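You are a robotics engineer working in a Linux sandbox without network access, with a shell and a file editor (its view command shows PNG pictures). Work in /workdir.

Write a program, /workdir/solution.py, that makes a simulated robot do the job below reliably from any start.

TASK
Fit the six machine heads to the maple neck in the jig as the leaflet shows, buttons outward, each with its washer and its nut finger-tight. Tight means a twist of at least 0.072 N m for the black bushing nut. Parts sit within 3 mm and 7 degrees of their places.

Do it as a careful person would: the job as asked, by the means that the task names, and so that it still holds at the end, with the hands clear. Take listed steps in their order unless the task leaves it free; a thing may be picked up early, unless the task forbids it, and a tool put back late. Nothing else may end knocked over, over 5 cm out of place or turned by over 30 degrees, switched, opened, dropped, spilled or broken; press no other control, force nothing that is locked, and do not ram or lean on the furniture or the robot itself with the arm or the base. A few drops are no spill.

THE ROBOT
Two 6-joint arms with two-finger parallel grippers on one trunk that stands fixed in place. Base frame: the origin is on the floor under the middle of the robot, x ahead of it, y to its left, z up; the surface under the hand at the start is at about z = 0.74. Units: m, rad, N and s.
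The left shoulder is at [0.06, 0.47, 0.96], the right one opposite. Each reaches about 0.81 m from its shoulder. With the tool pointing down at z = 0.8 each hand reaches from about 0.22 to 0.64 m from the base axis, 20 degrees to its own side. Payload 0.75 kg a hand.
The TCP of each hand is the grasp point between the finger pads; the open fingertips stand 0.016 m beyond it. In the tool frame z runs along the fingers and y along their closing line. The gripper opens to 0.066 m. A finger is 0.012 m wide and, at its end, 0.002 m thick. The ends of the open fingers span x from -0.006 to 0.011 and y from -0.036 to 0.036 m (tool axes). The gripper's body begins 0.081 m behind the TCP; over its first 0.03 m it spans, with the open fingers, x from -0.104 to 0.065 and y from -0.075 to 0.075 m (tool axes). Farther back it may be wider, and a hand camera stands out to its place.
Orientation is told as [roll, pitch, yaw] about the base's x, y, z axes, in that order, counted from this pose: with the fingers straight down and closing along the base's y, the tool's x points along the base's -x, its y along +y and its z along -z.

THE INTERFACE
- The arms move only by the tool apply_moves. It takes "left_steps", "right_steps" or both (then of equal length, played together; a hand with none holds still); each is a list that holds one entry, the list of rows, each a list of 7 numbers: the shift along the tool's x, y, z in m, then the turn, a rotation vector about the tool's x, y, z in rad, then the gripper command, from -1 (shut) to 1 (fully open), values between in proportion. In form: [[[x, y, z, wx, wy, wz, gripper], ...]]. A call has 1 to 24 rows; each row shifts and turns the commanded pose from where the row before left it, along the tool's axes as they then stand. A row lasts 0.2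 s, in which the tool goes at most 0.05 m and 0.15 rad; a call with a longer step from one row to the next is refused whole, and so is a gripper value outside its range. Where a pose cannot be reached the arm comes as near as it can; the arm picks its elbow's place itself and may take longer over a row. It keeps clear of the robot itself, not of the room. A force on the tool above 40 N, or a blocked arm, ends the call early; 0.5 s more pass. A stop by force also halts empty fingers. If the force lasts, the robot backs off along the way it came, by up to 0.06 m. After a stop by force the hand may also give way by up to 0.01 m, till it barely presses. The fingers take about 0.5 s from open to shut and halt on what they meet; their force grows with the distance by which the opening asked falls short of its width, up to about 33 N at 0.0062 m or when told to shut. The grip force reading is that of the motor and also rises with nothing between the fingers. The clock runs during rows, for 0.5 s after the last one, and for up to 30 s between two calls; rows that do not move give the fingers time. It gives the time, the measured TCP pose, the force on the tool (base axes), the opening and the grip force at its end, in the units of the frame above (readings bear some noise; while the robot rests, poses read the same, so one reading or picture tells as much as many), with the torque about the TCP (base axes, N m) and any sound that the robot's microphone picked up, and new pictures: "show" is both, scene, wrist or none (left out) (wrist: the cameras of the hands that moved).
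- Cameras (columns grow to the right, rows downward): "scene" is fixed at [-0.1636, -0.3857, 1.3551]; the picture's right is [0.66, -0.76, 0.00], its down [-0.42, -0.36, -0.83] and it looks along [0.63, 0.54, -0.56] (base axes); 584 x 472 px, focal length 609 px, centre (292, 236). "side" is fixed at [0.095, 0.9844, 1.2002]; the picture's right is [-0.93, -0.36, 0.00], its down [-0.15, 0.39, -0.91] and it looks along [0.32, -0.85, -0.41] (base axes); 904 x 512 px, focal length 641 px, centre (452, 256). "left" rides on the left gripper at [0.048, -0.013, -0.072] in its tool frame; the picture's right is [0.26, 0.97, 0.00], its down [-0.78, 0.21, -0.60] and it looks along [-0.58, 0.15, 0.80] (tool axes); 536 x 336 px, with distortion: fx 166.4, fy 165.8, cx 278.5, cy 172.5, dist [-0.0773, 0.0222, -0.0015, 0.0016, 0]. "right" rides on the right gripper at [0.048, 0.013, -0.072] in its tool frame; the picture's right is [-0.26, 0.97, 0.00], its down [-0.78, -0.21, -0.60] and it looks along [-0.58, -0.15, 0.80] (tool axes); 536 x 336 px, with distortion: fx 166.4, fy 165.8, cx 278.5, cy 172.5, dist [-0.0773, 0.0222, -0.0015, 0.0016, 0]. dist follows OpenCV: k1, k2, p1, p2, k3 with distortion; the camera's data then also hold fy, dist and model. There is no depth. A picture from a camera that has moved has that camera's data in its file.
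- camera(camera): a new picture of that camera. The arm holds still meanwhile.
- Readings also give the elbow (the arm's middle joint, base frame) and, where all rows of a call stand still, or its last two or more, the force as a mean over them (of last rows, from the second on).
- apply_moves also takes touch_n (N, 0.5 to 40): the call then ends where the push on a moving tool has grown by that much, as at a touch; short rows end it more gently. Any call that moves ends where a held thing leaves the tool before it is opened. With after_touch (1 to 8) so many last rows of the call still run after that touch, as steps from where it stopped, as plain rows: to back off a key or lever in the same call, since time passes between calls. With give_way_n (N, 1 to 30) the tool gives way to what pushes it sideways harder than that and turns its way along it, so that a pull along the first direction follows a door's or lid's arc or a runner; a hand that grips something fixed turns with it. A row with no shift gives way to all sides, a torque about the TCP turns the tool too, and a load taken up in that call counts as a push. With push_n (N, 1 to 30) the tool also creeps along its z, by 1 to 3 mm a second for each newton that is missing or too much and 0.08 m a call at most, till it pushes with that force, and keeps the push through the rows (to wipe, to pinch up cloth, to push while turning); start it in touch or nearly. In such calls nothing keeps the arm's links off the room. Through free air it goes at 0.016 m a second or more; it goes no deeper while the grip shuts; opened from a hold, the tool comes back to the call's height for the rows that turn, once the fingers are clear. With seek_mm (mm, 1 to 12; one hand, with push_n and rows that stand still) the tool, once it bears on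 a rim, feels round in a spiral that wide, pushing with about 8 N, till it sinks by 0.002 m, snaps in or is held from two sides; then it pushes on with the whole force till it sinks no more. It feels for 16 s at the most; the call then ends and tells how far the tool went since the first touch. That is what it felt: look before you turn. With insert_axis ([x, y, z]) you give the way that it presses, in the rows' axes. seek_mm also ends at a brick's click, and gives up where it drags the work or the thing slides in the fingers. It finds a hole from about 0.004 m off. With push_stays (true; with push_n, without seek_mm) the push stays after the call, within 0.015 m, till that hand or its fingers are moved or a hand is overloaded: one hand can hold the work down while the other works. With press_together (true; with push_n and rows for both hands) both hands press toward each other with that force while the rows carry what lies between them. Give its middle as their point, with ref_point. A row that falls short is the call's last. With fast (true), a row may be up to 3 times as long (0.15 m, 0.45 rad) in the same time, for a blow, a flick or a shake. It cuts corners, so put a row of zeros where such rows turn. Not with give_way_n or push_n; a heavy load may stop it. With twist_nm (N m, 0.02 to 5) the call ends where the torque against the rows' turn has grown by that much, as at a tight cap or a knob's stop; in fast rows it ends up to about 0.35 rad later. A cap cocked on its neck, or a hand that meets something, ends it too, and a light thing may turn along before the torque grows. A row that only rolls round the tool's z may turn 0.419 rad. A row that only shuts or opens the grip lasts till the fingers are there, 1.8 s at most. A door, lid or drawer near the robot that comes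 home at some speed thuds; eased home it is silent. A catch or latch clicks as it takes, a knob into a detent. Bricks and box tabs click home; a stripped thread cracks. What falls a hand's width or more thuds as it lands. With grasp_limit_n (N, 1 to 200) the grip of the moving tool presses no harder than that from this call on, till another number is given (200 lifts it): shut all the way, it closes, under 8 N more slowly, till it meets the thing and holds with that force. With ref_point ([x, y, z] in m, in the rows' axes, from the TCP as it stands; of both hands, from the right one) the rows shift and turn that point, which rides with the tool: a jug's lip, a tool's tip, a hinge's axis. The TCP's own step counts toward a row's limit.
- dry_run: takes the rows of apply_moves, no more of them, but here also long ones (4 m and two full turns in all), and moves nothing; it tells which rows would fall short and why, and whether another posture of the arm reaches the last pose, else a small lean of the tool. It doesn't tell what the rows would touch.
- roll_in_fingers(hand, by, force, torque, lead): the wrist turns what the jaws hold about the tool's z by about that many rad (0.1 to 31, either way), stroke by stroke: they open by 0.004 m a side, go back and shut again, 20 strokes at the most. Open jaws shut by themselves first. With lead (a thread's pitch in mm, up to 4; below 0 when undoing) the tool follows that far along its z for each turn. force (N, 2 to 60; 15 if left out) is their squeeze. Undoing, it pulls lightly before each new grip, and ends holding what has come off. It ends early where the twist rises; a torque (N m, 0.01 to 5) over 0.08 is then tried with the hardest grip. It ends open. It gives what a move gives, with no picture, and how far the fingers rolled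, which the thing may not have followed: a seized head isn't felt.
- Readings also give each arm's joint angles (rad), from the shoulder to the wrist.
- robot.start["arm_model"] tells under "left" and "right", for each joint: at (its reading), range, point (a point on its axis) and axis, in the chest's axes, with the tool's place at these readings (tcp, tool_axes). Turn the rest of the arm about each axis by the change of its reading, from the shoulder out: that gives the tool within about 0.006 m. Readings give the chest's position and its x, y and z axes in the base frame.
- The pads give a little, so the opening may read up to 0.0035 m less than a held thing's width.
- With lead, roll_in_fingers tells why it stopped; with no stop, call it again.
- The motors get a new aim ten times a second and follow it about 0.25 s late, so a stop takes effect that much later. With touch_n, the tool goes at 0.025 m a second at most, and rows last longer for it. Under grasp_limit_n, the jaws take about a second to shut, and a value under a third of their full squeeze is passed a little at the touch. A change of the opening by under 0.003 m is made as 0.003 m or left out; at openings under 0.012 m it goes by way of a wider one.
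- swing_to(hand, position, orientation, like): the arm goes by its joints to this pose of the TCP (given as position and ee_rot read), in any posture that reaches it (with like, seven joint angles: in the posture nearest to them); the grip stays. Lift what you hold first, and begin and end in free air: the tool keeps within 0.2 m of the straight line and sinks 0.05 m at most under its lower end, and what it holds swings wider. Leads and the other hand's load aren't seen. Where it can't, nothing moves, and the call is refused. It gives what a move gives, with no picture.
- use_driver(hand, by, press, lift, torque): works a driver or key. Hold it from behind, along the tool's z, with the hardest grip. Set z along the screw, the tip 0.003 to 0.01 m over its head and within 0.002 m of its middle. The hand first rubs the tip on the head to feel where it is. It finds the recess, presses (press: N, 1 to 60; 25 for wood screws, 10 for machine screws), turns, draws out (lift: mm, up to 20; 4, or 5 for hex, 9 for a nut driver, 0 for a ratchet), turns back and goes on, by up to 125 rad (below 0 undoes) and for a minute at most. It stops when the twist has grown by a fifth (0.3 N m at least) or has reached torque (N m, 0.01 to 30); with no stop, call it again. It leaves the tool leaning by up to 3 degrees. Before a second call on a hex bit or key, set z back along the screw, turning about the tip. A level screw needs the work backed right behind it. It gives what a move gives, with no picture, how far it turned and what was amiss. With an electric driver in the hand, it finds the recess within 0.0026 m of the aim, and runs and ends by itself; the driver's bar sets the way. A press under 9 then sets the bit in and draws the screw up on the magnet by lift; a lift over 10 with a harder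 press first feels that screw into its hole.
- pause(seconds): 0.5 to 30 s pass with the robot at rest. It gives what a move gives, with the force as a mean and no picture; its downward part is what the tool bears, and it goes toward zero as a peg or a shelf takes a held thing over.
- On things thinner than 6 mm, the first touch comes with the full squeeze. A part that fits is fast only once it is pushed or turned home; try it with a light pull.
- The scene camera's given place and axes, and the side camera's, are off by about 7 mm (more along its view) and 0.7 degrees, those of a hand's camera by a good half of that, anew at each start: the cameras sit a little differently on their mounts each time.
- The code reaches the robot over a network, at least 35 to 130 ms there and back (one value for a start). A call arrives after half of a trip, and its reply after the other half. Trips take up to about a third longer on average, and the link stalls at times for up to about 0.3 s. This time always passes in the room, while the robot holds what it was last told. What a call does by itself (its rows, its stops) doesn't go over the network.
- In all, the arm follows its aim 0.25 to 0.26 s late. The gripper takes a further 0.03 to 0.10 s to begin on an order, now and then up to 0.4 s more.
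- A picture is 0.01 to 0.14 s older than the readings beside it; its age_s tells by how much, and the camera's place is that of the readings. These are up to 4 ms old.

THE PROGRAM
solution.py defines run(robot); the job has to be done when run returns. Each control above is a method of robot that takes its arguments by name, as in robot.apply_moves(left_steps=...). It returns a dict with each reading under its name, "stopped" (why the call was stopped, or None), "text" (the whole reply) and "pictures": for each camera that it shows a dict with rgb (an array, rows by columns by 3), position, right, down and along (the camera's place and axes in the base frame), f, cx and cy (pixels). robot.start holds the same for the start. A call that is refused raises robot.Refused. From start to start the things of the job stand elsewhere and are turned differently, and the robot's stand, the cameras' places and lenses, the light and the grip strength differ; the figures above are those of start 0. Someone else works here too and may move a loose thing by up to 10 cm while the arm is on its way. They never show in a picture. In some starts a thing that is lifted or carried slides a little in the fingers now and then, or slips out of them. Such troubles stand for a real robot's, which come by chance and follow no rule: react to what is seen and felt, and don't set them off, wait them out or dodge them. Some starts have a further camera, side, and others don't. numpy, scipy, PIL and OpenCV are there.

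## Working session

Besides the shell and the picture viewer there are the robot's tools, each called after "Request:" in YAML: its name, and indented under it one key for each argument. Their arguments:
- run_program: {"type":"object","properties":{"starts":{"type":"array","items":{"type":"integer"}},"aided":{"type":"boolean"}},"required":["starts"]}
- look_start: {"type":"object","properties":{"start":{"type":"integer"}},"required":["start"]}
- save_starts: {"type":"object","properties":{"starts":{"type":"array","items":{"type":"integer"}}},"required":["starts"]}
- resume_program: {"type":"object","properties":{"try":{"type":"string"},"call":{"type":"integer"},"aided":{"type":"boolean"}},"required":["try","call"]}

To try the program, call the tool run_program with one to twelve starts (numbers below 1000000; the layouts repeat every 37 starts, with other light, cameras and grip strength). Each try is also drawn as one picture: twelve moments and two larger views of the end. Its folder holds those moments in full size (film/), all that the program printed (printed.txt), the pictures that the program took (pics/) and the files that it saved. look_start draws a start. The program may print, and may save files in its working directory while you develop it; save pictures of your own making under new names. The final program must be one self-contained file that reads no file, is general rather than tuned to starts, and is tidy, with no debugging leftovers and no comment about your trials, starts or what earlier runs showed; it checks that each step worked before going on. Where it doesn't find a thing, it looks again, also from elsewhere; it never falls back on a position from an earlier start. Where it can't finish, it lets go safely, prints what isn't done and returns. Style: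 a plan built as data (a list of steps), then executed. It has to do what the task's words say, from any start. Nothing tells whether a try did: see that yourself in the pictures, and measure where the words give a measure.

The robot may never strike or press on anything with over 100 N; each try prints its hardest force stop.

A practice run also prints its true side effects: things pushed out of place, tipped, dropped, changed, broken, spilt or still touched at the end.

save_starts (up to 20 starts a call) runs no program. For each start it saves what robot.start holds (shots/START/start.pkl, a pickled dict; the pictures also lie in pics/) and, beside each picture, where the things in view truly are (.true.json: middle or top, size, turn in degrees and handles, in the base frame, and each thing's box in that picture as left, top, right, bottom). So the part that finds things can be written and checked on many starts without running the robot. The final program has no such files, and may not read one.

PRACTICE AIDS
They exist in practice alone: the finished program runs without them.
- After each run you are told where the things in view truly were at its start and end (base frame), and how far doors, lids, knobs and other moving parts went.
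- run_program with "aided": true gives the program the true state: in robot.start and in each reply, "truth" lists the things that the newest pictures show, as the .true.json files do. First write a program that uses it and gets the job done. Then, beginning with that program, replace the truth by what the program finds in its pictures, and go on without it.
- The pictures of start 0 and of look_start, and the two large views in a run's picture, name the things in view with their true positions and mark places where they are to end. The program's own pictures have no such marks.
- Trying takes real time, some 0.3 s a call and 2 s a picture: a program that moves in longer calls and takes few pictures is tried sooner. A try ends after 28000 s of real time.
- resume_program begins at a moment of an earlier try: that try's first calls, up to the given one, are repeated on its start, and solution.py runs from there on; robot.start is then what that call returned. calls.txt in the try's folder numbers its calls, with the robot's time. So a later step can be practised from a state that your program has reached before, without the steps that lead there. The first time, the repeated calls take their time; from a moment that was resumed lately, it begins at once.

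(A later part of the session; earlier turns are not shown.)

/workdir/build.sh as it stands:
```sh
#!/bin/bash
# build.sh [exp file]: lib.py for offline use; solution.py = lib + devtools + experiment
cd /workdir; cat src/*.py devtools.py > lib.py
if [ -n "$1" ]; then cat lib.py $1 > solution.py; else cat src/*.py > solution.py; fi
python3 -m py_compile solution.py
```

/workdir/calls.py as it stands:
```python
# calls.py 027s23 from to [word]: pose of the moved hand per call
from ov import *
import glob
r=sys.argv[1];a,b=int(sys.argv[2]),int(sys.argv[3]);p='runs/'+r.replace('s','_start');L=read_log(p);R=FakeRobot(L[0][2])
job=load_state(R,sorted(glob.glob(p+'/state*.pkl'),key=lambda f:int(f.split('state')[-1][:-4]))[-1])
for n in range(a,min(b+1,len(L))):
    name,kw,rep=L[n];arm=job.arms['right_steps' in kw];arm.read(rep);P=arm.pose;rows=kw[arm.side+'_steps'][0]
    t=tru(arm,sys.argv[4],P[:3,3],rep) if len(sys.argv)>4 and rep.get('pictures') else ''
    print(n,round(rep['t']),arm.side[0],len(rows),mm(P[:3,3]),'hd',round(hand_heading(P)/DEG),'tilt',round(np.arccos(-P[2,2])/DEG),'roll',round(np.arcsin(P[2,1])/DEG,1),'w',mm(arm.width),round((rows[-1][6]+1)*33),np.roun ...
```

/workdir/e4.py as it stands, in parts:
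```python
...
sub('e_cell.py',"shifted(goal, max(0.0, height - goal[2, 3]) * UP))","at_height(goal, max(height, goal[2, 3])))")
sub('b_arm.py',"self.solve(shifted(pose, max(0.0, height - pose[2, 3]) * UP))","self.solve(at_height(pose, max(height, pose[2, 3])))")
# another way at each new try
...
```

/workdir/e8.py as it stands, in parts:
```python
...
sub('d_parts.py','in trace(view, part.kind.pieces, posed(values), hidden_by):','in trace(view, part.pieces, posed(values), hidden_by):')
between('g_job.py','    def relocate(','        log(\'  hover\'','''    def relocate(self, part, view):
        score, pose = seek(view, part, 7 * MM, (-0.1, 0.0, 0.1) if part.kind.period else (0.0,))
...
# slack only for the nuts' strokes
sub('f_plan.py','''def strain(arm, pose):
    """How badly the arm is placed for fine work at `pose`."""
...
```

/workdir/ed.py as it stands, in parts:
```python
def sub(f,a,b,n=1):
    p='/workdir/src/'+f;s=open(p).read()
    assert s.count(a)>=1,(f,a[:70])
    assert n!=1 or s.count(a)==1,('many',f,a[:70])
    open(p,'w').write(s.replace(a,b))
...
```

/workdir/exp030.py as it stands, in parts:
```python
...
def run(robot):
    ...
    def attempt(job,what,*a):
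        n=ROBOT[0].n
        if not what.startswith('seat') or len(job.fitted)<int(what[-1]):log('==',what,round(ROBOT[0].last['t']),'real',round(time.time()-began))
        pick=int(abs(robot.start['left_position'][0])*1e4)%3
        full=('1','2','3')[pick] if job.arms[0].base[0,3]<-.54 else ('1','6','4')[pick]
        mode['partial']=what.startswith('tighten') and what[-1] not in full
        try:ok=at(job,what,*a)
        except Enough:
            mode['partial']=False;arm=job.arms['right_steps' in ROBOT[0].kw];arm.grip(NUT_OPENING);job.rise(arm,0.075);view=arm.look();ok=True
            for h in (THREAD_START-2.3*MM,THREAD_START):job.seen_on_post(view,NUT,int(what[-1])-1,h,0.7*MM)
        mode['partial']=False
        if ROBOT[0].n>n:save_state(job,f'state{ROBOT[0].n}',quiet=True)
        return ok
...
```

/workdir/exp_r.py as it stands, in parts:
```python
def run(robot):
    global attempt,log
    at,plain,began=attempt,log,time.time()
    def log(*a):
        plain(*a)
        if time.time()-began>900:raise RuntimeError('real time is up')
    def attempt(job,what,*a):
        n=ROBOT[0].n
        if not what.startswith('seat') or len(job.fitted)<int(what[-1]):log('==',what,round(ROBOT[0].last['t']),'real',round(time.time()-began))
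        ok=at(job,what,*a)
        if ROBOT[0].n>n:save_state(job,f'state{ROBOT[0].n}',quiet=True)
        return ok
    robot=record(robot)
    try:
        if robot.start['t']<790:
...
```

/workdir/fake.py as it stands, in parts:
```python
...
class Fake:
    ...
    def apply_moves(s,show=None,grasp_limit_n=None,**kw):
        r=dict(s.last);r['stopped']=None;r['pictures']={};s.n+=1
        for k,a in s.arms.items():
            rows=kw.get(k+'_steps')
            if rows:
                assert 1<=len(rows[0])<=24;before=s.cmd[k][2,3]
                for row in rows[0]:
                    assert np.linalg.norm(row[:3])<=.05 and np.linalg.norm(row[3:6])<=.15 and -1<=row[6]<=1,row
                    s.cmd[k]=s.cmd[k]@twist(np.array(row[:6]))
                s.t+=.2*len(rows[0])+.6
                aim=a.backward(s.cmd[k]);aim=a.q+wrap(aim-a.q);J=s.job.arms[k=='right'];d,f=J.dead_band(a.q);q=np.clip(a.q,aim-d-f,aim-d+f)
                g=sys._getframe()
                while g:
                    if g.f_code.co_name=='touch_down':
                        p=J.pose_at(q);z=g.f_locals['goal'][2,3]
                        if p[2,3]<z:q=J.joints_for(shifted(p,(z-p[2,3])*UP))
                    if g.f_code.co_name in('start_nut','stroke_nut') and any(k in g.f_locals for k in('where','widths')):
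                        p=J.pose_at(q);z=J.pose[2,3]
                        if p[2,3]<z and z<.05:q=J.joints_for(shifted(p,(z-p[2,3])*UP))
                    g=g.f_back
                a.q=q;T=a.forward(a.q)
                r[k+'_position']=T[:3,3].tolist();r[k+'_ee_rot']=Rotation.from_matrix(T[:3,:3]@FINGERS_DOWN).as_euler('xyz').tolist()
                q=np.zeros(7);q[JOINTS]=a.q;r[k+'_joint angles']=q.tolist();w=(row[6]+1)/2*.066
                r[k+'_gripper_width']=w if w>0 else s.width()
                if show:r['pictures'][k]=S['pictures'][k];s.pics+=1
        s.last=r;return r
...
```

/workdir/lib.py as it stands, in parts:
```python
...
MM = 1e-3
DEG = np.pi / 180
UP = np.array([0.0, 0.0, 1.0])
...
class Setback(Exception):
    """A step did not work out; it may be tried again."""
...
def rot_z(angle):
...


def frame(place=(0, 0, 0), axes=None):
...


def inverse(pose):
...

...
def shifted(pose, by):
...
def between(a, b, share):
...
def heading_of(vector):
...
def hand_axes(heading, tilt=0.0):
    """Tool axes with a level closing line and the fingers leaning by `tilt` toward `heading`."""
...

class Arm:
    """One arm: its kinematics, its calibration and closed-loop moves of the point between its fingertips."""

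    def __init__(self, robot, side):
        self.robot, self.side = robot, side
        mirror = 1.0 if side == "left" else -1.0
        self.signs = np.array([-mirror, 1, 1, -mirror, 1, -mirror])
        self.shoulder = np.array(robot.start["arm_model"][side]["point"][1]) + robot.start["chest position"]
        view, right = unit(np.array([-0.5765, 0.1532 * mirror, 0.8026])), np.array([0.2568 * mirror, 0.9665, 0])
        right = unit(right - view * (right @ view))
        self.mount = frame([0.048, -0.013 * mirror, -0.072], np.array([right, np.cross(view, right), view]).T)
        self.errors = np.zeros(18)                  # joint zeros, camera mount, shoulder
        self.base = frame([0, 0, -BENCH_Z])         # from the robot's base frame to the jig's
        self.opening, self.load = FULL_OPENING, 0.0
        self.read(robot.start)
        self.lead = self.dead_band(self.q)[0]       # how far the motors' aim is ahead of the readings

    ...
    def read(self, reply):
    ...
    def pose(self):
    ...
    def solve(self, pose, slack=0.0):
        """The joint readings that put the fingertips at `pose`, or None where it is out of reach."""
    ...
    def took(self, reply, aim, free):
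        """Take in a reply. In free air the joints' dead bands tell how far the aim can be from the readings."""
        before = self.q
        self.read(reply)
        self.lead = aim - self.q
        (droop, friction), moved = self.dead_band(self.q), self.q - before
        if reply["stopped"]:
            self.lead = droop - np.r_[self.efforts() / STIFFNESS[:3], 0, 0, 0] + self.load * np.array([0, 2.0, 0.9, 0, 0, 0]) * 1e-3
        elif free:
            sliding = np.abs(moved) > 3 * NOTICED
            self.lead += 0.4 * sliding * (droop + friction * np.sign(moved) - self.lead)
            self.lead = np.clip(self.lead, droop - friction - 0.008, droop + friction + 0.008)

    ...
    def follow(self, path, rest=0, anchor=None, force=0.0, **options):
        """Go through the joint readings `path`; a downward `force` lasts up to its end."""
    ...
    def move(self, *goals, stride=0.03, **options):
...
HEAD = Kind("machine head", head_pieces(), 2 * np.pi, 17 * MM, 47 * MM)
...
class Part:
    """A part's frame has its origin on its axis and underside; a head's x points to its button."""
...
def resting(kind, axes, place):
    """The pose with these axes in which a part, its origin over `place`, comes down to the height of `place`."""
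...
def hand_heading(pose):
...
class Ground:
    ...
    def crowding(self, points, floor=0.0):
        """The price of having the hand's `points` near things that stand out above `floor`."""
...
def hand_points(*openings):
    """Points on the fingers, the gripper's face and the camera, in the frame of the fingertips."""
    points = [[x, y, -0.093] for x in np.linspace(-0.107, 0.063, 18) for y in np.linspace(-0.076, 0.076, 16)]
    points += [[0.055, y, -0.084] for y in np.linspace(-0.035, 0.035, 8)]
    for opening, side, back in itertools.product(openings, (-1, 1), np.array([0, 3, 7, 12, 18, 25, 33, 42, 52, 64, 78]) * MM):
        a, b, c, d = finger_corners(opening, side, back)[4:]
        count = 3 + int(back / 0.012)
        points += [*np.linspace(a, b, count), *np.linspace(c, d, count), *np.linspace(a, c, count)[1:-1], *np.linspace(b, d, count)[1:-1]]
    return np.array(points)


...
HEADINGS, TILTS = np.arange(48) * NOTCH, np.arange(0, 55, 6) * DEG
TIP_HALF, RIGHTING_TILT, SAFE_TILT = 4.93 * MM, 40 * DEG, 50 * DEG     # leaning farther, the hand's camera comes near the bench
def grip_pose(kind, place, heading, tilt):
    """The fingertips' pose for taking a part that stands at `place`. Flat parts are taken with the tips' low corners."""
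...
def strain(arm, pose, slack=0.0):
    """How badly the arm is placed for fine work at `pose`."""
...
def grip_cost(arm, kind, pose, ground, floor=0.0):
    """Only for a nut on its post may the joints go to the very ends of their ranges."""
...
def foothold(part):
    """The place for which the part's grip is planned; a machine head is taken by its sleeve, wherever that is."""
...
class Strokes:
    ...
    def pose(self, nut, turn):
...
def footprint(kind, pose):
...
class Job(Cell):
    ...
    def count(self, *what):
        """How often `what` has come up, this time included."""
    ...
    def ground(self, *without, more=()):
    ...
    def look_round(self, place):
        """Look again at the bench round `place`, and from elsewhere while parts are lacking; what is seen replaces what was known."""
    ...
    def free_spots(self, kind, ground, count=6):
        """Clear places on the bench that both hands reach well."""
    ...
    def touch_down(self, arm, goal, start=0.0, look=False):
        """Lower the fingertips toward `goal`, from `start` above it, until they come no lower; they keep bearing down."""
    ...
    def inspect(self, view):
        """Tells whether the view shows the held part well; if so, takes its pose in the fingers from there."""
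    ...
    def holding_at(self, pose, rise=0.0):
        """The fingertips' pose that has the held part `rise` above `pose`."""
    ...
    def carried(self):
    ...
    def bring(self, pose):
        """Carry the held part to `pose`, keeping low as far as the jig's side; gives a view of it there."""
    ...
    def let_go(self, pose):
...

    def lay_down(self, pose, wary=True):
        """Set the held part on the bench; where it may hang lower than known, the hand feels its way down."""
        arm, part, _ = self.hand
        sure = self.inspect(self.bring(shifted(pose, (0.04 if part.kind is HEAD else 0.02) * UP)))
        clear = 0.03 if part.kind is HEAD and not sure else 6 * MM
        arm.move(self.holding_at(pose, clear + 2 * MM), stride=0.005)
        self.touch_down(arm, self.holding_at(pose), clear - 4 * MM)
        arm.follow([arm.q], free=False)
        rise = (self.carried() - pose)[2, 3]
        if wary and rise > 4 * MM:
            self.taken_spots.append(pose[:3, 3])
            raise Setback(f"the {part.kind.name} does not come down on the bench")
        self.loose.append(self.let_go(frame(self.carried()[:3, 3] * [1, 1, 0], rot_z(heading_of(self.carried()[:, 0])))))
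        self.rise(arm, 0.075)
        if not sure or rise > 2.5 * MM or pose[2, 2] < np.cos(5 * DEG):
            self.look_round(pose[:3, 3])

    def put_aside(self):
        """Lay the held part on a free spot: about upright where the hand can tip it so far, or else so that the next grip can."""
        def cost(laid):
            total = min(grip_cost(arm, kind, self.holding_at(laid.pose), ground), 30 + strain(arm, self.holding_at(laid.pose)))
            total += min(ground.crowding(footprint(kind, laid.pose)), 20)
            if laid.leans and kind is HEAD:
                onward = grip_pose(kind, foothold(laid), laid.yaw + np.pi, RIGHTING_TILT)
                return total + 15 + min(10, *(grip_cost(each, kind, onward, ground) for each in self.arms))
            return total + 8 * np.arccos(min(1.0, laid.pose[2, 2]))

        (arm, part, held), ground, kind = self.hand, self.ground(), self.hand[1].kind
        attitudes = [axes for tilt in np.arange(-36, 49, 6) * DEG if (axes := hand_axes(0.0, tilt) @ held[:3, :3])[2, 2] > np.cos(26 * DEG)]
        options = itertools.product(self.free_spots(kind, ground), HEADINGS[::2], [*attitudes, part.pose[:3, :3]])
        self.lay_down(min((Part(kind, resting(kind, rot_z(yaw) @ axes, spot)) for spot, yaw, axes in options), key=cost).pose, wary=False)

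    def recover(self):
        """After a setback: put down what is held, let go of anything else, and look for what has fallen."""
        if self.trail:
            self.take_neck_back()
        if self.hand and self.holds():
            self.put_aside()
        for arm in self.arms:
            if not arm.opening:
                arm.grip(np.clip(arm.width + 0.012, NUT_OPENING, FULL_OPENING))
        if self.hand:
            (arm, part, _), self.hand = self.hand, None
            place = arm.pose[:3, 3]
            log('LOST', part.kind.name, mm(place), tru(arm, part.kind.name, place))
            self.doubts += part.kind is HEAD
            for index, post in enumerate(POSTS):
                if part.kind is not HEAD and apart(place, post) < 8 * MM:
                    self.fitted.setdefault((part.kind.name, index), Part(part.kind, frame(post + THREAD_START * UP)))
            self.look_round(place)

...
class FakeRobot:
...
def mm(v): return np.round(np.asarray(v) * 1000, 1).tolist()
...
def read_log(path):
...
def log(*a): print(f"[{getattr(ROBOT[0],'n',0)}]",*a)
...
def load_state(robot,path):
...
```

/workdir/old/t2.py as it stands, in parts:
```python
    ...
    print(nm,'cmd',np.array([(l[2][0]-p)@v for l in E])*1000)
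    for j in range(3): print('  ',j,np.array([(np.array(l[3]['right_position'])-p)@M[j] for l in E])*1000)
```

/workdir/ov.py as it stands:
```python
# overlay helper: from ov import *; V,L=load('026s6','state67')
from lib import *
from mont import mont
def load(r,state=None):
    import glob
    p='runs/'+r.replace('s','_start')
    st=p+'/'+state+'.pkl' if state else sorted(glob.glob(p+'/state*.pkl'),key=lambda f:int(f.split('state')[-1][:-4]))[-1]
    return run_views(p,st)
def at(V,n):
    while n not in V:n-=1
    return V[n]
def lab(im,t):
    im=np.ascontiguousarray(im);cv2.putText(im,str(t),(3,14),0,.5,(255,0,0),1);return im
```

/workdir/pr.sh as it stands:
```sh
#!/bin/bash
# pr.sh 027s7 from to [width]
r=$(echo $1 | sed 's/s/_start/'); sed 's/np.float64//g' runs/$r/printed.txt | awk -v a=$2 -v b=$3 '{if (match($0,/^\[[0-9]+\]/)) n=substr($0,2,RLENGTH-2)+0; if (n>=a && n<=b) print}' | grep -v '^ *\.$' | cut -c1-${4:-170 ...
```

```bash
cd /workdir; ./pr.sh 032s65 0 52 200 | cut -c1-220; python3 calls.py 032s65 13 48 head 2>&1 | cut -c1-220 | head -60
```

```text
[0] == keep the neck off the plate 776 real 0
[0] == seat machine head 6 776 real 0
[13] survey [0, 0, 0] [('head', [-121.2, 146.5, 10.7], (0.83), 'leans')]
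[13] carry machine head 5.9 right 48 68 0 [-121.2, 146.5, 10.7] [-121.2, 146.5, 10.7]
[16]   hover [-0.5, -0.6, -0.0] 0.63 0.4 ([-112.2, 121.3, 10.6], -23.0, 90)
[23] looked round [-121.2, 146.5, 10.7] [0, 0, 0] [('head', [-121.7, 146.2, 10.2], (0.96), 'leans'), ('sher', [-82.1, 160.8, -0.3], (1.0), '')]
seat machine head 6: the machine head is not where it was
[23] == recover 893 real 102
[23] == keep the neck off the plate 893 real 102
[23] == seat machine head 6 893 real 102
[23] carry machine head 8.9 right 48 68 0 [-121.7, 146.2, 10.2] [-121.7, 146.2, 10.2]
[27]   hover [0.1, 0.9, 0.0] 0.63 0.67 ([-112.2, 121.3, 10.6], -23.0, 90)
[33]   touch [0.3, -0.2, 0.7] [-0.3 -3.6 -0.5]
[33]   near [0.5, 1.1, 0.0] 0.56
[34]   gripped 7.8 [-19.1, 0.3, 12.4] [-19.1, -1.0, 12.5]
[37]   in hand [-0.6, -0.0, 0.0] [ 1.  1. -1.] 0.84 7.8 [-129.6, 17.6, 45.1] ([-122.4, 35.4, 69.6], 1.0, 6)
[40]   touch [-5.5, -4.6, 58.4] [-0.5  2.1  1.1]
[45] looked round [-130.0, 15.0, 1.5] [1, 0, 0] [('sher', [-85.3, 10.5, -0.2], (1.0), '')]
[48] looked round [-130.0, 15.0, 1.5] [1, 0, 0] [('sher', [-85.1, 10.6, -0.3], (1.0), '')]
[50] looked round [-130.0, 15.0, 1.5] [1, 0, 0] [('sher', [-85.4, 10.4, 0.6], (1.0), '')]
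seat machine head 6: no machine head is found within reach
[50] == recover 1022 real 251
[50] == keep the neck off the plate 1022 real 251
[50] == seat machine head 6 1022 real 251
13 825 r 9 [9.2, -7.6, 116.9] hd 43 tilt 0 roll 0.2 w 65.9 66 [ 0.3 -1.1  1. ] P   ([42.5, 2.0, 35.6], -89.0, 0)
14 861 r 24 [-144.8, 163.8, 179.6] hd 89 tilt 57 roll 22.2 w 24.6 24 [-0.3  2.9 -0.6]    
15 866 r 24 [-158.2, 84.4, 133.1] hd 67 tilt 53 roll 2.3 w 24.6 24 [-0.2  2.2 -0.6]    
16 869 r 13 [-130.9, 124.5, 39.9] hd 65 tilt 48 roll 0.2 w 24.6 24 [-0.3 -1.6  0.5] P   ([-112.2, 121.3, 10.6], -23.0, 90)
17 871 r 7 [-170.8, 52.6, 114.5] hd 65 tilt 48 roll 0.1 w 24.6 24 [-0.1  1.4 -1.3]    
18 877 r 24 [-137.6, 40.7, 253.2] hd 74 tilt 63 roll 26.7 w 24.6 24 [0.3 2.  1. ]    
19 882 r 24 [-109.5, -188.8, 246.5] hd 20 tilt 17 roll 16.8 w 24.6 24 [0.2 2.  1.6]    
20 884 r 6 [-97.4, -276.0, 259.9] hd 0 tilt 1 roll 0.5 w 24.6 24 [0.3 2.  1.2]    
21 889 l 24 [-112.0, 144.0, 118.1] hd -85 tilt 0 roll -0.3 w 65.9 66 [ 0.2 -1.6  0.8]    
22 890 l 1 [-110.0, 141.8, 117.9] hd -85 tilt 0 roll -0.1 w 65.9 66 [-0.2 -1.1  1.3] P   ([-112.2, 121.3, 10.6], -23.0, 90)
23 893 l 12 [-110.0, 155.4, 118.7] hd -28 tilt 0 roll -0.1 w 65.9 66 [-0.   2.5 -1. ] P   ([-112.2, 121.3, 10.6], -23.0, 90)
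24 906 l 21 [-93.9, 463.2, 261.6] hd 0 tilt 0 roll 0.2 w 65.9 66 [ 0.   1.9 -0.6]    
25 912 r 24 [-135.0, 7.6, 251.6] hd 69 tilt 56 roll 31.1 w 24.6 24 [-0.2 -1.  -0.9]    
26 917 r 24 [-147.2, 69.5, 155.8] hd 66 tilt 56 roll 5.3 w 24.6 24 [ 0.1 -0.6 -0.3]    
27 920 r 15 [-133.0, 125.8, 41.7] hd 66 tilt 48 roll 0.1 w 24.6 24 [-0.4 -1.3  0.8] P   ([-112.2, 121.3, 10.6], -23.0, 90)
28 922 r 4 [-130.1, 125.6, 25.6] hd 67 tilt 48 roll 0.4 w 24.6 24 [ 0.3 -1.6  0.6]    
29 923 r 3 [-130.6, 126.7, 13.6] hd 67 tilt 48 roll -0.3 w 24.6 24 [ 0.2 -1.5  0.6]    
30 924 r 2 [-129.1, 126.7, 7.2] hd 67 tilt 48 roll -0.2 w 24.6 24 [ 0.  -1.9  0.5]    
31 925 r 1 [-129.7, 127.2, 7.4] hd 67 tilt 48 roll -0.3 w 24.6 24 [ 0.3 -0.4  0.6]    
32 926 r 2 [-129.8, 126.7, 4.4] hd 67 tilt 48 roll -0.3 w 24.6 24 [-0.2 -1.9  0.4]    
33 927 r 2 [-129.8, 126.8, 4.3] hd 67 tilt 48 roll -0.1 w 24.6 24 [-0.3 -3.6 -0.5] P   ([-112.2, 121.3, 10.6], -23.0, 90)
34 928 r 1 [-131.1, 127.2, 4.5] hd 67 tilt 48 roll -0.1 w 7.8 0 [ 0.2 -3.6 -0.3]    
35 930 r 8 [-167.2, 60.9, 115.1] hd 67 tilt 48 roll -0.2 w 7.8 0 [-0.1  2.1 -0.4]    
36 936 r 24 [-264.5, 63.4, 109.6] hd 147 tilt 26 roll -17.4 w 7.8 0 [0.3 2.7 1.5]    
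37 941 r 24 [-122.1, 17.4, 66.3] hd -180 tilt 36 roll -0.6 w 7.8 0 [ 0.  -1.1 -0.8] P   ([-122.4, 35.4, 69.6], 1.0, 6)
38 942 r 8 [-122.7, 20.3, 62.4] hd -179 tilt 36 roll -1.5 w 7.8 0 [-0.2 -0.7 -0.1]    
39 947 r 20 [-122.9, 19.6, 61.6] hd -179 tilt 36 roll -1.4 w 7.8 0 [-0.1 -1.1 -0.2]    
40 948 r 4 [-127.7, 10.2, 81.0] hd -180 tilt 35 roll 1.0 w 7.8 0 [-0.5  2.1  1.1]    
41 949 r 1 [-128.7, 13.2, 107.7] hd -178 tilt 35 roll 0.3 w 7.8 0 [-0.4  2.1 -0.7]    
42 950 r 1 [-129.4, 12.4, 107.2] hd -178 tilt 35 roll 0.4 w 23.8 24 [-0.   2.2 -0.7]    
43 956 r 24 [-123.1, 4.2, 155.1] hd 29 tilt 1 roll 0.3 w 65.9 66 [ 0.  -0.8  1.1]    
44 957 r 3 [-120.3, 9.4, 128.6] hd 27 tilt 1 roll 0.3 w 65.9 66 [-0.1 -1.2 -0.2] P   ([-33.5, 2.2, 35.6], 90.0, 0)
45 960 r 12 [-116.7, 21.3, 123.0] hd 84 tilt 1 roll -0.2 w 65.9 66 [-0.1 -1.   1.1] P   ([-33.5, 2.2, 35.6], 90.0, 0)
46 980 r 10 [-116.5, -59.3, 125.1] hd 50 tilt 1 roll 0.0 w 65.9 66 [-0.   2.  -0.9] P   ([-33.5, 2.2, 35.6], 90.0, 0)
47 983 r 16 [-118.1, 83.3, 118.6] hd 60 tilt 0 roll 0.0 w 65.9 66 [-0.1 -1.1  1. ] P   ([-33.4, 44.2, 35.6], 90.0, 0)
48 986 r 11 [-137.3, 12.9, 118.4] hd 58 tilt 0 roll 0.0 w 65.9 66 [-0.   2.2 -0.9] P   ([-33.5, 2.2, 35.6], 90.0, 0)
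```

```bash
cd /workdir && python3 - <<'E'
from lib import *
L=read_log('runs/032_start65')
for n in range(35,43):
    name,kw,r=L[n]
    rows=np.array(kw['right_steps'][0])
    print(n,len(rows),np.round(rows[:,:6].sum(0)*1000,1),np.round(r['right_joint angles'],2).tolist(),r['right_position'],r['right_elbow'],r['right_ft_force'],r['stopped'])
    print('    ',r['text'][:260].replace('\n',' | '))
print(L[0][2].get('arm_model'))
E
ls runs/032_start65/film
```

```text
35 8 [ -46.1    6.2 -139.1    7.   -37.8    0.2] [1.05, 0.29, 0.0, 2.15, 2.52, 0.14, -2.55] [0.2855, -0.0428, 0.8662] [0.1311, -0.3458, 1.2299] [3.4, 5.5, -5.3] None
     t: 930.4 | left_position: [0.3681, 0.3671, 1.0195] | left_ee_rot: [-0.024, -0.014, -0.017] | left_ft_force: [3.0, -1.2, -0.3] | left_torque: [0.01, -0.05, 0.04] | left_gripper_width: 0.0659 | left_grasp_force: 0.0 | left_joint angles: [0.311, -0.117, 0.0, 1.841, 0.021, 1.39
36 24 [  -23.7   115.      2.   -646.1   201.8 -1234.2] [1.15, 0.3, 0.0, 1.92, 0.5, 0.61, -1.77] [0.1948, -0.0346, 0.865] [0.1202, -0.3361, 1.2281] [-0.4, 1.0, -6.9] None
     t: 935.8 | left_position: [0.3679, 0.3672, 1.0197] | left_ee_rot: [-0.024, -0.016, -0.017] | left_ft_force: [2.5, -0.4, -0.9] | left_torque: [0.04, -0.04, 0.01] | left_gripper_width: 0.0659 | left_grasp_force: 0.0 | left_joint angles: [0.311, -0.117, 0.0, 1.841, 0.021, 1.39
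37 24 [  98.4    8.8   64.9 -205.   858.2 -613.1] [1.22, 0.53, 0.0, 1.82, -0.93, 0.75, -1.18] [0.3237, -0.0714, 0.8185] [0.13, -0.28, 1.1892] [0.9, 1.0, 2.0] None
     t: 941.1 | left_position: [0.3678, 0.367, 1.0198] | left_ee_rot: [-0.027, -0.015, -0.018] | left_ft_force: [2.4, -1.1, 0.4] | left_mean force: [2.27, -0.96, -0.28] | left_torque: [-0.02, 0.01, 0.03] | left_gripper_width: 0.0659 | left_grasp_force: 0.0 | left_joint angles: [0.
38 8 [-17.2   1.2  27.4 -17.9 -11.3  25.8] [1.22, 0.54, 0.0, 1.82, -0.94, 0.73, -1.16] [0.323, -0.0687, 0.8146] [0.1311, -0.2779, 1.1871] [0.1, -1.2, 1.7] None
     t: 942.5 | left_position: [0.3678, 0.367, 1.0198] | left_ee_rot: [-0.027, -0.015, -0.018] | left_ft_force: [2.0, 0.1, -1.5] | left_torque: [0.01, -0.03, 0.0] | left_gripper_width: 0.0659 | left_grasp_force: 0.1 | left_joint angles: [0.311, -0.119, 0.0, 1.841, 0.021, 1.396, 
39 20 [-22.7   9.   28.7 -45.8 -15.    8.3] [1.22, 0.54, 0.0, 1.82, -0.95, 0.73, -1.16] [0.3228, -0.0693, 0.8138] [0.1311, -0.2779, 1.1871] [-0.3, -1.3, 2.5] None
     t: 947.0 | left_position: [0.3677, 0.3671, 1.02] | left_ee_rot: [-0.027, -0.015, -0.018] | left_ft_force: [2.4, -0.1, -0.7] | left_torque: [0.0, -0.02, -0.01] | left_gripper_width: 0.0659 | left_grasp_force: 0.0 | left_joint angles: [0.309, -0.119, 0.0, 1.841, 0.021, 1.396,
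40 4 [ 17.7   2.4 -26.7 -17.4  -5.8  -3.1] [1.22, 0.48, 0.0, 1.82, -0.85, 0.79, -1.28] [0.3189, -0.0785, 0.8336] [0.1269, -0.29, 1.1982] [1.2, -0.2, -5.0] None
     t: 948.4 | left_position: [0.3677, 0.3671, 1.02] | left_ee_rot: [-0.027, -0.015, -0.018] | left_ft_force: [1.8, -0.2, -0.8] | left_torque: [-0.03, 0.01, 0.0] | left_gripper_width: 0.0659 | left_grasp_force: 0.2 | left_joint angles: [0.309, -0.12, 0.0, 1.841, 0.021, 1.396, 0
41 1 [ 12.4  -0.1 -22.6  22.2  -3.4 -29.8] [1.22, 0.42, 0.0, 1.82, -0.82, 0.81, -1.35] [0.3181, -0.0761, 0.8605] [0.121, -0.304, 1.21] [3.8, 7.7, -3.8] None
     t: 949.2 | left_position: [0.3677, 0.3671, 1.0201] | left_ee_rot: [-0.027, -0.015, -0.018] | left_ft_force: [2.3, -0.6, -0.4] | left_torque: [0.01, 0.01, 0.04] | left_gripper_width: 0.0659 | left_grasp_force: 0.1 | left_joint angles: [0.309, -0.12, 0.0, 1.841, 0.021, 1.396,
42 1 [0. 0. 0. 0. 0. 0.] [1.22, 0.42, 0.0, 1.82, -0.82, 0.81, -1.36] [0.3174, -0.0769, 0.8601] [0.121, -0.305, 1.2101] [2.8, 8.8, -3.3] None
     t: 950.2 | left_position: [0.3677, 0.3671, 1.0201] | left_ee_rot: [-0.027, -0.015, -0.018] | left_ft_force: [1.8, -0.7, -0.9] | left_mean force: [1.72, -0.67, -0.52] | left_torque: [0.0, 0.0, 0.0] | left_gripper_width: 0.0659 | left_grasp_force: 0.0 | left_joint angles: [0.30
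{'left': {'at': [0.89361, 0.21642, 0.0, 1.38858, 0.00227, 1.55247, 0.88994], 'range': [[-3.05433, 3.05433], [-1.81514, 1.22173], [0.0, 0.0], [0.03491, 3.10669], [-3.05433, 3.05433], [-1.8326, 2.19911], [-3.05433, 3.05433]], 'point': [[0.06, 0.47, -0.048], [0.06, 0.47, 0.0], [0.06, 0.47, 0.0], [0.1368, 0.3745, 0.2802], [0.2621, 0.2187, 0.2733], [0.3247, 0.1408, 0.2699], [0.3235, 0.142, 0.1652]], 'axis': [[0.0, 0.0, -1.0], [0.7793, 0.6267, 0.0], [0.0, 0.0, 0.0], [0.7793, 0.6267, 0.0], [-0.6263, 0.7788, 0.0343], [0.7792, 0.6267, -0.0022], [0.0117, -0.011, 0.9999]], 'slides': [False, False, False, False, False, False, False], 'tcp': [0.3225, 0.143, 0.0702], 'tool_axes': [[-0.9999, 0.0027, 0.011], [0.0028, 0.9999, 0.011], [-0.0109, 0.011, -0.9999]]}, 'right': {'at': [0.90862, 0.2913, 0.0, 1.33081, 0.00017, 1.53449, 0.90443], 'range': [[-3.05433, 3.05433], [-1.81514, 1.22173], [0.0, 0.0], [0.03491, 3.10669], [-3.05433, 3.05433], [-1.8326, 2.19911], [-3.05433, 3.05433]], 'point': [[0.06, -0.47, -0.0481], [0.06, -0.47, 0.0], [0.06, -0.47, 0.0], [0.1481, -0.3571, 0.2703], [0.2709, -0.1995, 0.26], [0.3323, -0.1208, 0.2549], [0.3313, -0.122, 0.1501]], 'axis': [[0.0, 0.0, 1.0], [-0.7886, 0.6149, 0.0], [0.0, 0.0, 0.0], [-0.7886, 0.6149, 0.0], [0.6141, 0.7876, -0.0513], [-0.7886, 0.6149, 0.0002], [-0.0094, -0.0118, -0.9999]], 'slides': [False, False, False, False, False, False, False], 'tcp': [0.3305, -0.1231, 0.0551], 'tool_axes': [[-1.0, -0.0032, 0.0086], [-0.0033, 0.9999, -0.0117], [-0.0086, -0.0118, -0.9999]]}}
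00_0s.png
01_37s.png
02_80s.png
03_126s.png
04_216s.png
05_311s.png
06_509s.png
07_699s.png
08_917s.png
09_1135s.png
10_1371s.png
11_1572s.png
```

```bash
cd /workdir && python3 - <<'E'
from lib import *
L=read_log('runs/032_start65')
for n in (37,38,39,40):
    name,kw,r=L[n]
    print(n,[l for l in r['text'].split('\n') if not l.startswith(('left_','right_','chest'))], [k for k in r if not k.startswith(('left_','right_'))])
E
cat calls.py
```

```text
37 ['t: 941.1', "right joints allow a turn about the tool's z of: [4.189, -1.745]"] ['stopped', 'text', 't', "right joints allow a turn about the tool's z of", 'chest position', 'chest axes', 'truth', 'pictures', 'real']
38 ['t: 942.5', "right hand out of reach, approached as far as the arm can: row 3 (row 3: the arm would meet the robot's body; short by 0.004 m and 0.0 rad)", "right joints allow a turn about the tool's z of: [4.189, -1.745]"] ['stopped', 'text', 't', 'right hand out of reach, approached as far as the arm can', "right joints allow a turn about the tool's z of", 'chest position', 'chest axes', 'truth', 'pictures', 'real']
39 ['t: 947.0', "right joints allow a turn about the tool's z of: [4.189, -1.745]"] ['stopped', 'text', 't', "right joints allow a turn about the tool's z of", 'chest position', 'chest axes', 'truth', 'pictures', 'real']
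40 ['t: 948.4', "right joints allow a turn about the tool's z of: [4.189, -1.745]"] ['stopped', 'text', 't', "right joints allow a turn about the tool's z of", 'chest position', 'chest axes', 'truth', 'pictures', 'real']
# calls.py 027s23 from to [word]: pose of the moved hand per call
from ov import *
import glob
r=sys.argv[1];a,b=int(sys.argv[2]),int(sys.argv[3]);p='runs/'+r.replace('s','_start');L=read_log(p);R=FakeRobot(L[0][2])
job=load_state(R,sorted(glob.glob(p+'/state*.pkl'),key=lambda f:int(f.split('state')[-1][:-4]))[-1])
for n in range(a,min(b+1,len(L))):
    name,kw,rep=L[n];arm=job.arms['right_steps' in kw];arm.read(rep);P=arm.pose;rows=kw[arm.side+'_steps'][0]
    t=tru(arm,sys.argv[4],P[:3,3],rep) if len(sys.argv)>4 and rep.get('pictures') else ''
    print(n,round(rep['t']),arm.side[0],len(rows),mm(P[:3,3]),'hd',round(hand_heading(P)/DEG),'tilt',round(np.arccos(-P[2,2])/DEG),'roll',round(np.arcsin(P[2,1])/DEG,1),'w',mm(arm.width),round((rows[-1][6]+1)*33),np.round(arm.efforts(),1),'P'*bool(rep.get('pictures')),(rep['stopped'] or '')[:90],rep.get('sound') or '',t)
```

```bash
cd /workdir && python3 pv.py 1 2 032s65:37 && ls v/a.png
```

```text
v/a.png
```

View /workdir/runs/032_start65/film/08_917s.png

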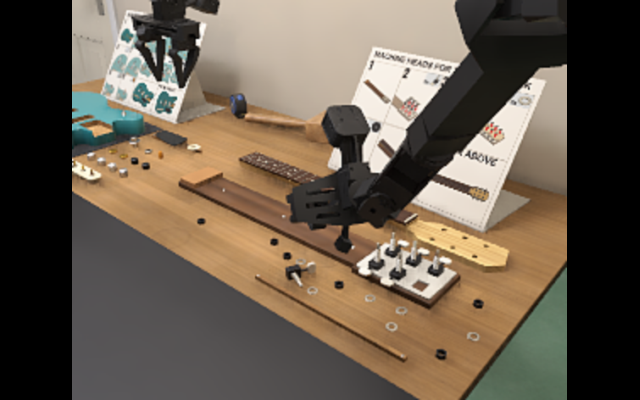

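```bash
cd /workdir && cat > t106.py <<'E'
from lib import *
import glob,sys
for p in sorted(glob.glob('runs/03[01]_start*')+glob.glob('runs/029_start*')):
    with open(p+'/log.pkl','rb') as f:
        n=-1;out=[]
        while True:
            try:name,kw,r=pickle.load(f)
            except EOFError:break
            n+=1
            for k in r:
                if not k.startswith(('left_','right_','chest')) and k not in('stopped','text','t','truth','pictures','real','arm_model','sound') and 'joints allow' not in k:
                    out.append((n,k[:30],str(r[k])[:100]))
        print(p,len(out))
        for o in out[:6]:print('    ',*o)
E
time python3 t106.py
```

```text
runs/029_start13 1
     162 stopped in row 5 (left hand) the held thing left the tool; the commanded pose is now the measured one
runs/029_start14 1
     404 stopped in row 4 (right hand) the held thing left the tool; the commanded pose is now the measured one
runs/029_start15 1
     274 stopped in row 4 (right hand) the held thing left the tool; the commanded pose is now the measured one
runs/029_start16 518
     129 stops so far 1, the hardest at 52 N
     129 stopped in row 2 (left hand) the force on the tool passed its limit at 52 N (the readings are from after the stop); the commanded
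     130 stops so far 1, the hardest at 52 N
     131 stops so far 1, the hardest at 52 N
     132 stops so far 1, the hardest at 52 N
     133 stops so far 1, the hardest at 52 N
runs/029_start18 364
     285 stops so far 1, the hardest at 40 N
     285 stopped in row 2 (right hand) the force on the tool passed its limit at 40 N (the readings are from after the stop); the commanded
     286 stops so far 1, the hardest at 40 N
     287 stops so far 1, the hardest at 40 N
     288 stops so far 1, the hardest at 40 N
     289 stops so far 1, the hardest at 40 N
runs/029_start19 1
     382 stopped in row 4 (right hand) the held thing left the tool; the commanded pose is now the measured one
runs/029_start20 1
     220 stopped in row 1 (left hand) the held thing left the tool; the commanded pose is now the measured one
runs/029_start25 1
     394 stopped in row 4 (left hand) the held thing left the tool; the commanded pose is now the measured one
runs/029_start5 0
runs/029_start6 314
     257 stops so far 1, the hardest at 40 N
     257 stopped in row 2 (right hand) the force on the tool passed its limit at 40 N (the readings are from after the stop); the commanded
     258 stops so far 1, the hardest at 40 N
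     259 stops so far 1, the hardest at 40 N
     260 stops so far 1, the hardest at 40 N
     261 stops so far 1, the hardest at 40 N
runs/029_start7 1
     621 stopped in row 4 (left hand) the held thing left the tool; the commanded pose is now the measured one
runs/029_start8 2
     93 stopped in row 4 (left hand) the held thing left the tool; the commanded pose is now the measured one
     468 stopped in row 4 (left hand) the held thing left the tool; the commanded pose is now the measured one
runs/030_start11 3
     352 stopped in row 3 (right hand) the held thing left the tool; the commanded pose is now the measured one
     369 heard thud
     369 stopped in row 11 (right hand) the held thing left the tool; the commanded pose is now the measured one
runs/030_start17 5
     346 stopped in row 14 (left hand) the held thing left the tool; the commanded pose is now the measured one
     441 stopped in row 3 (right hand) the held thing left the tool; the commanded pose is now the measured one
     467 stopped in row 14 (right hand) the held thing left the tool; the commanded pose is now the measured one
     534 stopped in row 1 (right hand) the held thing left the tool; the commanded pose is now the measured one
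     592 stopped in row 16 (right hand) the held thing left the tool; the commanded pose is now the measured one
runs/030_start21 3
     472 stopped in row 3 (right hand) the held thing left the tool; the commanded pose is now the measured one
     522 stopped in row 11 (left hand) the held thing left the tool; the commanded pose is now the measured one
     539 stopped in row 3 (right hand) the held thing left the tool; the commanded pose is now the measured one
runs/030_start24 0
runs/030_start27 0
runs/030_start29 0
runs/030_start31 2
     334 stopped in row 3 (right hand) the held thing left the tool; the commanded pose is now the measured one
     354 stopped in row 7 (right hand) the held thing left the tool; the commanded pose is now the measured one
runs/030_start33 0
runs/030_start34 1
     433 stopped in row 3 (left hand) the held thing left the tool; the commanded pose is now the measured one
runs/030_start35 0
runs/030_start36 1
     518 stopped in row 3 (left hand) the held thing left the tool; the commanded pose is now the measured one
runs/030_start7 1
     546 stopped in row 3 (right hand) the held thing left the tool; the commanded pose is now the measured one
runs/031_start38 0
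runs/031_start39 1
     350 stopped in row 12 (right hand) the held thing left the tool; the commanded pose is now the measured one
runs/031_start43 0
runs/031_start44 0
runs/031_start46 0
runs/031_start47 0
runs/031_start54 0
runs/031_start60 7
     412 stopped in row 3 (right hand) the held thing left the tool; the commanded pose is now the measured one
     455 stopped in row 16 (right hand) the held thing left the tool; the commanded pose is now the measured one
     469 stopped in row 3 (right hand) the held thing left the tool; the commanded pose is now the measured one
     511 stopped in row 5 (right hand) the held thing left the tool; the commanded pose is now the measured one
     529 stopped in row 3 (right hand) the held thing left the tool; the commanded pose is now the measured one
     559 stopped in row 1 (right hand) the held thing left the tool; the commanded pose is now the measured one
runs/031_start63 1
     453 stopped in row 3 (right hand) the held thing left the tool; the commanded pose is now the measured one
runs/031_start65 1
     97 stopped in row 8 (right hand) the held thing left the tool; the commanded pose is now the measured one
runs/031_start67 1
     444 stopped in row 3 (right hand) the held thing left the tool; the commanded pose is now the measured one
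runs/031_start69 1
     338 stopped in row 1 (left hand) the held thing left the tool; the commanded pose is now the measured one
real	0m4.470s
user	0m1.836s
sys	0m2.401s
```

```bash
cd /workdir && python3 - <<'E'
from ed import *
sub('b_arm.py','''        if reply["stopped"]:
            self.lead = droop''','''        if hindrance(reply):
            self.lead = droop''')
sub('b_arm.py','''            if reply["stopped"]:
                raise Setback(f"the {self.side} arm was stopped: {reply['stopped']}")''','''            if hindrance(reply):
                raise Setback(f"the {self.side} arm was stopped: {hindrance(reply)}")''')
sub('b_arm.py','''class Arm:
''','''def hindrance(reply):
    """Why a move fell short, if it did."""
    return reply["stopped"] or ("it would meet the robot's body" if "robot's body" in reply["text"] else None)


class Arm:
''')
sub('f_plan.py','''    """Points on the fingers, the gripper's face and the camera, in the frame of the fingertips."""''','''    """Points on the fingers, the gripper's body and the camera, in the frame of the fingertips."""''')
sub('f_plan.py','''    points += [[0.055, y, -0.084] for y in np.linspace(-0.035, 0.035, 8)]
''','''    points += [[0.055, y, -0.084] for y in np.linspace(-0.035, 0.035, 8)]
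    points += [[-0.115, y, z] for y in np.linspace(-0.076, 0.076, 16) for z in (-0.11, -0.13, -0.15)]
''')
between('g_job.py','    def lay_down(self, pose, wary=True):','    def recover(self):','''    def lay_down(self, pose, wary=True):
        """Set the held part on the bench; where it may hang lower than known, the hand feels its way down."""
        arm, part, _ = self.hand
        self.taken_spots.append(pose[:3, 3])
        sure = self.inspect(self.bring(shifted(pose, (0.04 if part.kind is HEAD else 0.02) * UP)))
        clear = 0.03 if part.kind is HEAD and not sure else 6 * MM
        arm.move(self.holding_at(pose, clear + 2 * MM), stride=0.005)
        self.touch_down(arm, self.holding_at(pose), clear - 4 * MM)
        arm.follow([arm.q], free=False)
        rise = (self.carried() - pose)[2, 3]
        if wary and rise > clear - 2 * MM:
            raise Setback(f"the {part.kind.name} does not come down on the bench")
        self.taken_spots.pop()
        self.loose.append(self.let_go(frame(self.carried()[:3, 3] * [1, 1, 0], rot_z(heading_of(self.carried()[:, 0])))))
        self.rise(arm, 0.075)
        if not sure or rise > 2.5 * MM or pose[2, 2] < np.cos(5 * DEG):
            self.look_round(pose[:3, 3])

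    def put_aside(self):
        """Lay the held part on a free spot: about upright where the hand can tip it so far, or else so that the next grip can."""
        def cost(laid):
            tips = self.holding_at(laid.pose)
            total = min(grip_cost(arm, kind, tips, ground), 30 + strain(arm, tips)) + min(ground.crowding(footprint(kind, laid.pose)), 20)
            if laid.leans and kind is HEAD:
                onward = grip_pose(kind, foothold(laid), laid.yaw + np.pi, RIGHTING_TILT)
                return total + 15 + min(10, *(grip_cost(each, kind, onward, ground) for each in self.arms))
            return total + 8 * np.arccos(min(1.0, laid.pose[2, 2]))

        (arm, part, held), ground, kind = self.hand, self.ground(), self.hand[1].kind
        attitudes = [axes for tilt in np.arange(-36, 49, 6) * DEG if (axes := hand_axes(0.0, tilt) @ held[:3, :3])[2, 2] > np.cos(26 * DEG)]
        options = itertools.product(self.free_spots(kind, ground), HEADINGS[::2], [*attitudes, part.pose[:3, :3]])
        laid = min((Part(kind, resting(kind, rot_z(yaw) @ axes, spot)) for spot, yaw, axes in options), key=cost)
        log('aside', mm(laid.place), round(cost(laid), 1), round(hand_heading(self.holding_at(laid.pose)) / DEG), round(np.arccos(min(1, laid.pose[2, 2])) / DEG))
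        self.lay_down(laid.pose, wary=self.count("aside", part) < 3)

''')
E
grep -n "def between" -A8 ed.py; grep -n "def recover" src/g_job.py; grep -n '"text"\|text' fake.py | head -3
sed -i "s/r=dict(s.last);r\['stopped'\]=None;/r=dict(s.last);r['stopped']=None;r['text']='';/" fake.py
./build.sh exp_r.py
cat > t107.py <<'E'
from lib import *
import lib
L=read_log('runs/032_start65');R=FakeRobot(L[0][2])
job=load_state(R,'runs/032_start65/state23.pkl')
arm=job.arms[1];arm.read(L[34][2]);part=[p for p in job.loose if p.kind is HEAD][0];job.loose.remove(part)
held=inverse(arm.pose)@part.pose;job.hand=(arm,part,frame(held[:3,3]*[1,0,1],held[:3,:3]))
def ld(pose,wary):
    T=job.holding_at(pose);print(mm(T[:3,3]),np.round(arm.solve(T),2).tolist(),np.round(T[:3,2],2).tolist());job.taken_spots.append(pose[:3,3])
job.lay_down=ld
for k in range(3):job.put_aside()
E
python3 t107.py
```

```text
6:def between(f,start,end,new):
7-    """replace from `start` up to (not including) `end`; end None = end of file"""
8-    p='/workdir/src/'+f;s=open(p).read()
9-    assert s.count(start)==1,(f,start,s.count(start));i=s.index(start);j=len(s) if end is None else s.index(end,i+1)
10-    open(p,'w').write(s[:i]+new+s[j:])
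392:    def recover(self):
[0] aside [-130.0, 210.0, 1.6] 1.8 -90 11
[-130.0, 217.9, 22.1] [1.05, 0.95, 1.15, 0.57, 0.54, 2.26] [0.0, 0.59, -0.81]
[0] aside [-130.0, -15.0, 1.6] 2.1 75 11
[-132.1, -22.7, 22.1] [1.02, 1.06, 0.93, -0.2, 1.74, -0.2] [-0.15, -0.57, -0.81]
[0] aside [-115.0, -75.0, 1.6] 1.6 90 11
[-115.0, -82.9, 22.1] [0.98, 0.86, 1.34, -0.36, 1.48, -0.39] [-0.0, -0.59, -0.81]
```

```bash
cd /workdir && sed -i 's/began>900/began>560/' exp_r.py && ./build.sh exp_r.py
```

```text
(no output)
```

Request:
resume_program:
  try: "031_start65"
  call: 318
  aided: true

```text
start 65: the program ran to its end; ended at 1048 s after 101 calls; force stops 0; side effects: none; picture: runs/033_start65/film.png
truly, at the start (base frame, m): maple guitar neck middle [0.6, 0.116, 0.753], turned -91.0 degrees; black machine head middle [0.366, 0.252, 0.763], turned -12.0 degrees; steel washer middle [0.354, 0.046, 0.741], turned 121.0 degrees; black machine head middle [0.341, 0.156, 0.763], turned 38.0 degrees; steel washer middle [0.332, -0.004, 0.741], turned 98.0 degrees; black machine head middle [0.332, 0.403, 0.763], turned 168.0 degrees; steel washer middle [0.377, -0.085, 0.741], turned 91.0 degrees; black machine head middle [0.275, 0.165, 0.763], turned 17.0 degrees; steel washer middle [0.343, -0.147, 0.741], turned 76.0 degrees; black machine head middle [0.294, 0.338, 0.763], turned 102.0 degrees; steel washer middle [0.383, -0.139, 0.741], turned 103.0 degrees; black machine head middle [0.278, 0.406, 0.763], turned -19.0 degrees; steel washer middle [0.402, -0.247, 0.741], turned 100.0 degrees; black bushing nut middle [0.353, 0.306, 0.743], turned -174.0 degrees; black bushing nut middle [0.471, -0.221, 0.743], turned -83.0 degrees; black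 bushing nut middle [0.375, 0.093, 0.743], turned 147.0 degrees
truly, at the end (base frame, m): maple guitar neck middle [0.6, 0.116, 0.753], turned -91.0 degrees; black machine head middle [0.425, -0.136, 0.775], turned 89.0 degrees; steel washer middle [0.38, 0.066, 0.741], turned 153.0 degrees; black machine head middle [0.424, -0.053, 0.775], turned 90.0 degrees; steel washer middle [0.332, -0.004, 0.741], turned 98.0 degrees; black machine head middle [0.5, -0.095, 0.775], turned -89.0 degrees; steel washer middle [0.377, -0.085, 0.741], turned 91.0 degrees; black machine head middle [0.499, -0.054, 0.775], turned -91.0 degrees; steel washer middle [0.343, -0.147, 0.741], turned 76.0 degrees; black machine head middle [0.5, -0.137, 0.775], turned -89.0 degrees; steel washer middle [0.383, -0.139, 0.741], turned 103.0 degrees; black machine head middle [0.424, -0.095, 0.775], turned 90.0 degrees; steel washer middle [0.402, -0.247, 0.741], turned 100.0 degrees; black bushing nut middle [0.353, 0.306, 0.743], turned -174.0 degrees; black bushing nut middle [0.471, -0.221, 0.743], turned -83.0 degrees; black bushing nut middle [0.375, 0.093, 0.743], turned 147.0 degrees
, 147.0, 9.2]
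[22]   hover [-1.6, -2.9, -0.0] 0.66 0.58 ([-112.2, 121.3, 10.6], -23.0, 90)
[27]   touch [-0.4, 0.3, 0.0] [-0.2 -4.5 -2. ]
[27]   near [0.4, 1.1, -0.0] 0.46
[28]   gripped 7.8 [21.8, 0.4, -9.2] [21.5, -0.0, -9.2]
[28] aside [-115.0, 105.0, 10.2] 15.4 38 85
[31]   in hand [-2.4, 0.1, -0.0] [ 2.  4. -0.] 0.67 7.4 [-117.5, 106.1, 46.9] ([-104.2, 135.3, 48.6], -81.0, 90)
[34]   touch [-1.5, 2.2, -2.6] [-0.1 -2.7 -1.7]
[35]   touch [-1.5, 1.9, -2.7] [-0.1 -6.7 -4.4]
[41] looked round [-115.0, 105.0, 10.2] [0, 0, 0] [('head', [-114.6, 108.3, 14.0], np.float64(0.93), 'leans'), ('nut', [-93.3, 66.6, 0.4], np.float64(1.0), ''), ('sher', [-129.7, 91.4, 0.7], np.float64(1.0), '')]
[41] carry machine head 1.7 left 42 217 0 [-114.6, 108.3, 14.0] [-114.6, 108.3, 14.0]
[43]   hover [4.1, 2.5, -0.0] 0.69 0.53 ([-101.2, 137.3, 8.6], -144.0, 98)
[48]   touch [1.0, -1.3, 0.5] [-0.1 -5.2 -2.3]
[48]   near [-0.1, 0.6, -0.1] 0.37
[49]   gripped 7.8 [-22.7, -1.6, 6.6] [-23.2, -1.0, 7.0]
[49] aside [-130.0, 210.0, 3.7] 3.4 -90 24
[52]   in hand [1.7, 0.1, -0.1] [-0.  0.  1.] 0.22 7.8 [-130.7, 209.0, 40.6] ([-141.0, 223.4, 57.6], 90.0, 21)
[55]   touch [-1.8, -0.6, 23.6] [-0.2 -1.5  0.3]
[56]   touch [-1.3, -1.1, 20.2] [ 0.  -1.6 -0.5]
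[57]   touch [-1.7, 0.5, 15.6] [-0.1 -1.1  0.8]
[58]   touch [-1.8, 0.9, 11.2] [ 0.  -1.5  1. ]
[59]   touch [-1.6, -0.5, 6.9] [ 0.1 -1.1 -0.2]
[60]   touch [-2.0, 0.5, 4.7] [ 0.1 -2.2  0.7]
[61]   touch [-1.9, 0.3, 4.5] [ 1.1 -4.1 -1.1]
[67] looked round [-130.0, 210.0, 3.7] [0, 0, 0] [('head', [-130.9, 209.9, 1.2], np.float64(1.0), ''), ('nut', [-87.8, 188.0, 0.5], np.float64(1.0), '')]
[67] carry machine head 0.8 right 18 68 1 [-130.9, 209.9, 1.2] [-22.0, -42.0, 12.0]
[70]   hover [-0.5, 0.2, -0.1] 0.85 0.85 ([-142.0, 212.4, 23.6], 90.0, 0)
[75]   gripped 7.8 [5.3, 0.5, 18.5] [6.2, 1.9, 18.6]
[76]   in hand [-0.9, -0.0, -0.7] [0. 4. 1.] 0.88 7.8 [-127.2, 212.7, 20.4] ([-138.0, 215.4, 43.6], 89.0, 1)
[80]   at seat [-22.1, -42.1, 12.2] 0.75 [-0.1, 0.1, 0.6] 7.8 ([-32.6, -40.8, 65.6], 90.0, 3)
[91]     [-0.9, 0.5, 6.2, -0.1, 0.2, -0.2] [ 0.1 -0.2 -0.1] ([-32.6, -40.8, 41.6], 89.0, 4)
[92]     [-1.3, -1.6, 4.1, -0.4, 0.5, -0.2] [-0.9 -3.9 -1.1] ([-32.6, -38.8, 39.6], 89.0, 3)
[93]     [-0.9, -1.1, 0.2, 0.7, 0.2, 0.4] [ 0.2 -2.9 -1.7] ([-32.6, -39.8, 36.6], 89.0, 1)
[94]     [-1.0, -1.5, 0.2, 0.1, -0.0, 0.1] [-0.1 -2.9 -1.5] ([-32.6, -38.8, 36.6], 89.0, 1)
[101]   shows machine head [-22.0, 42.0] 0.82 ([-33.4, 44.2, 35.6], 90.0, 0)
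[]
```

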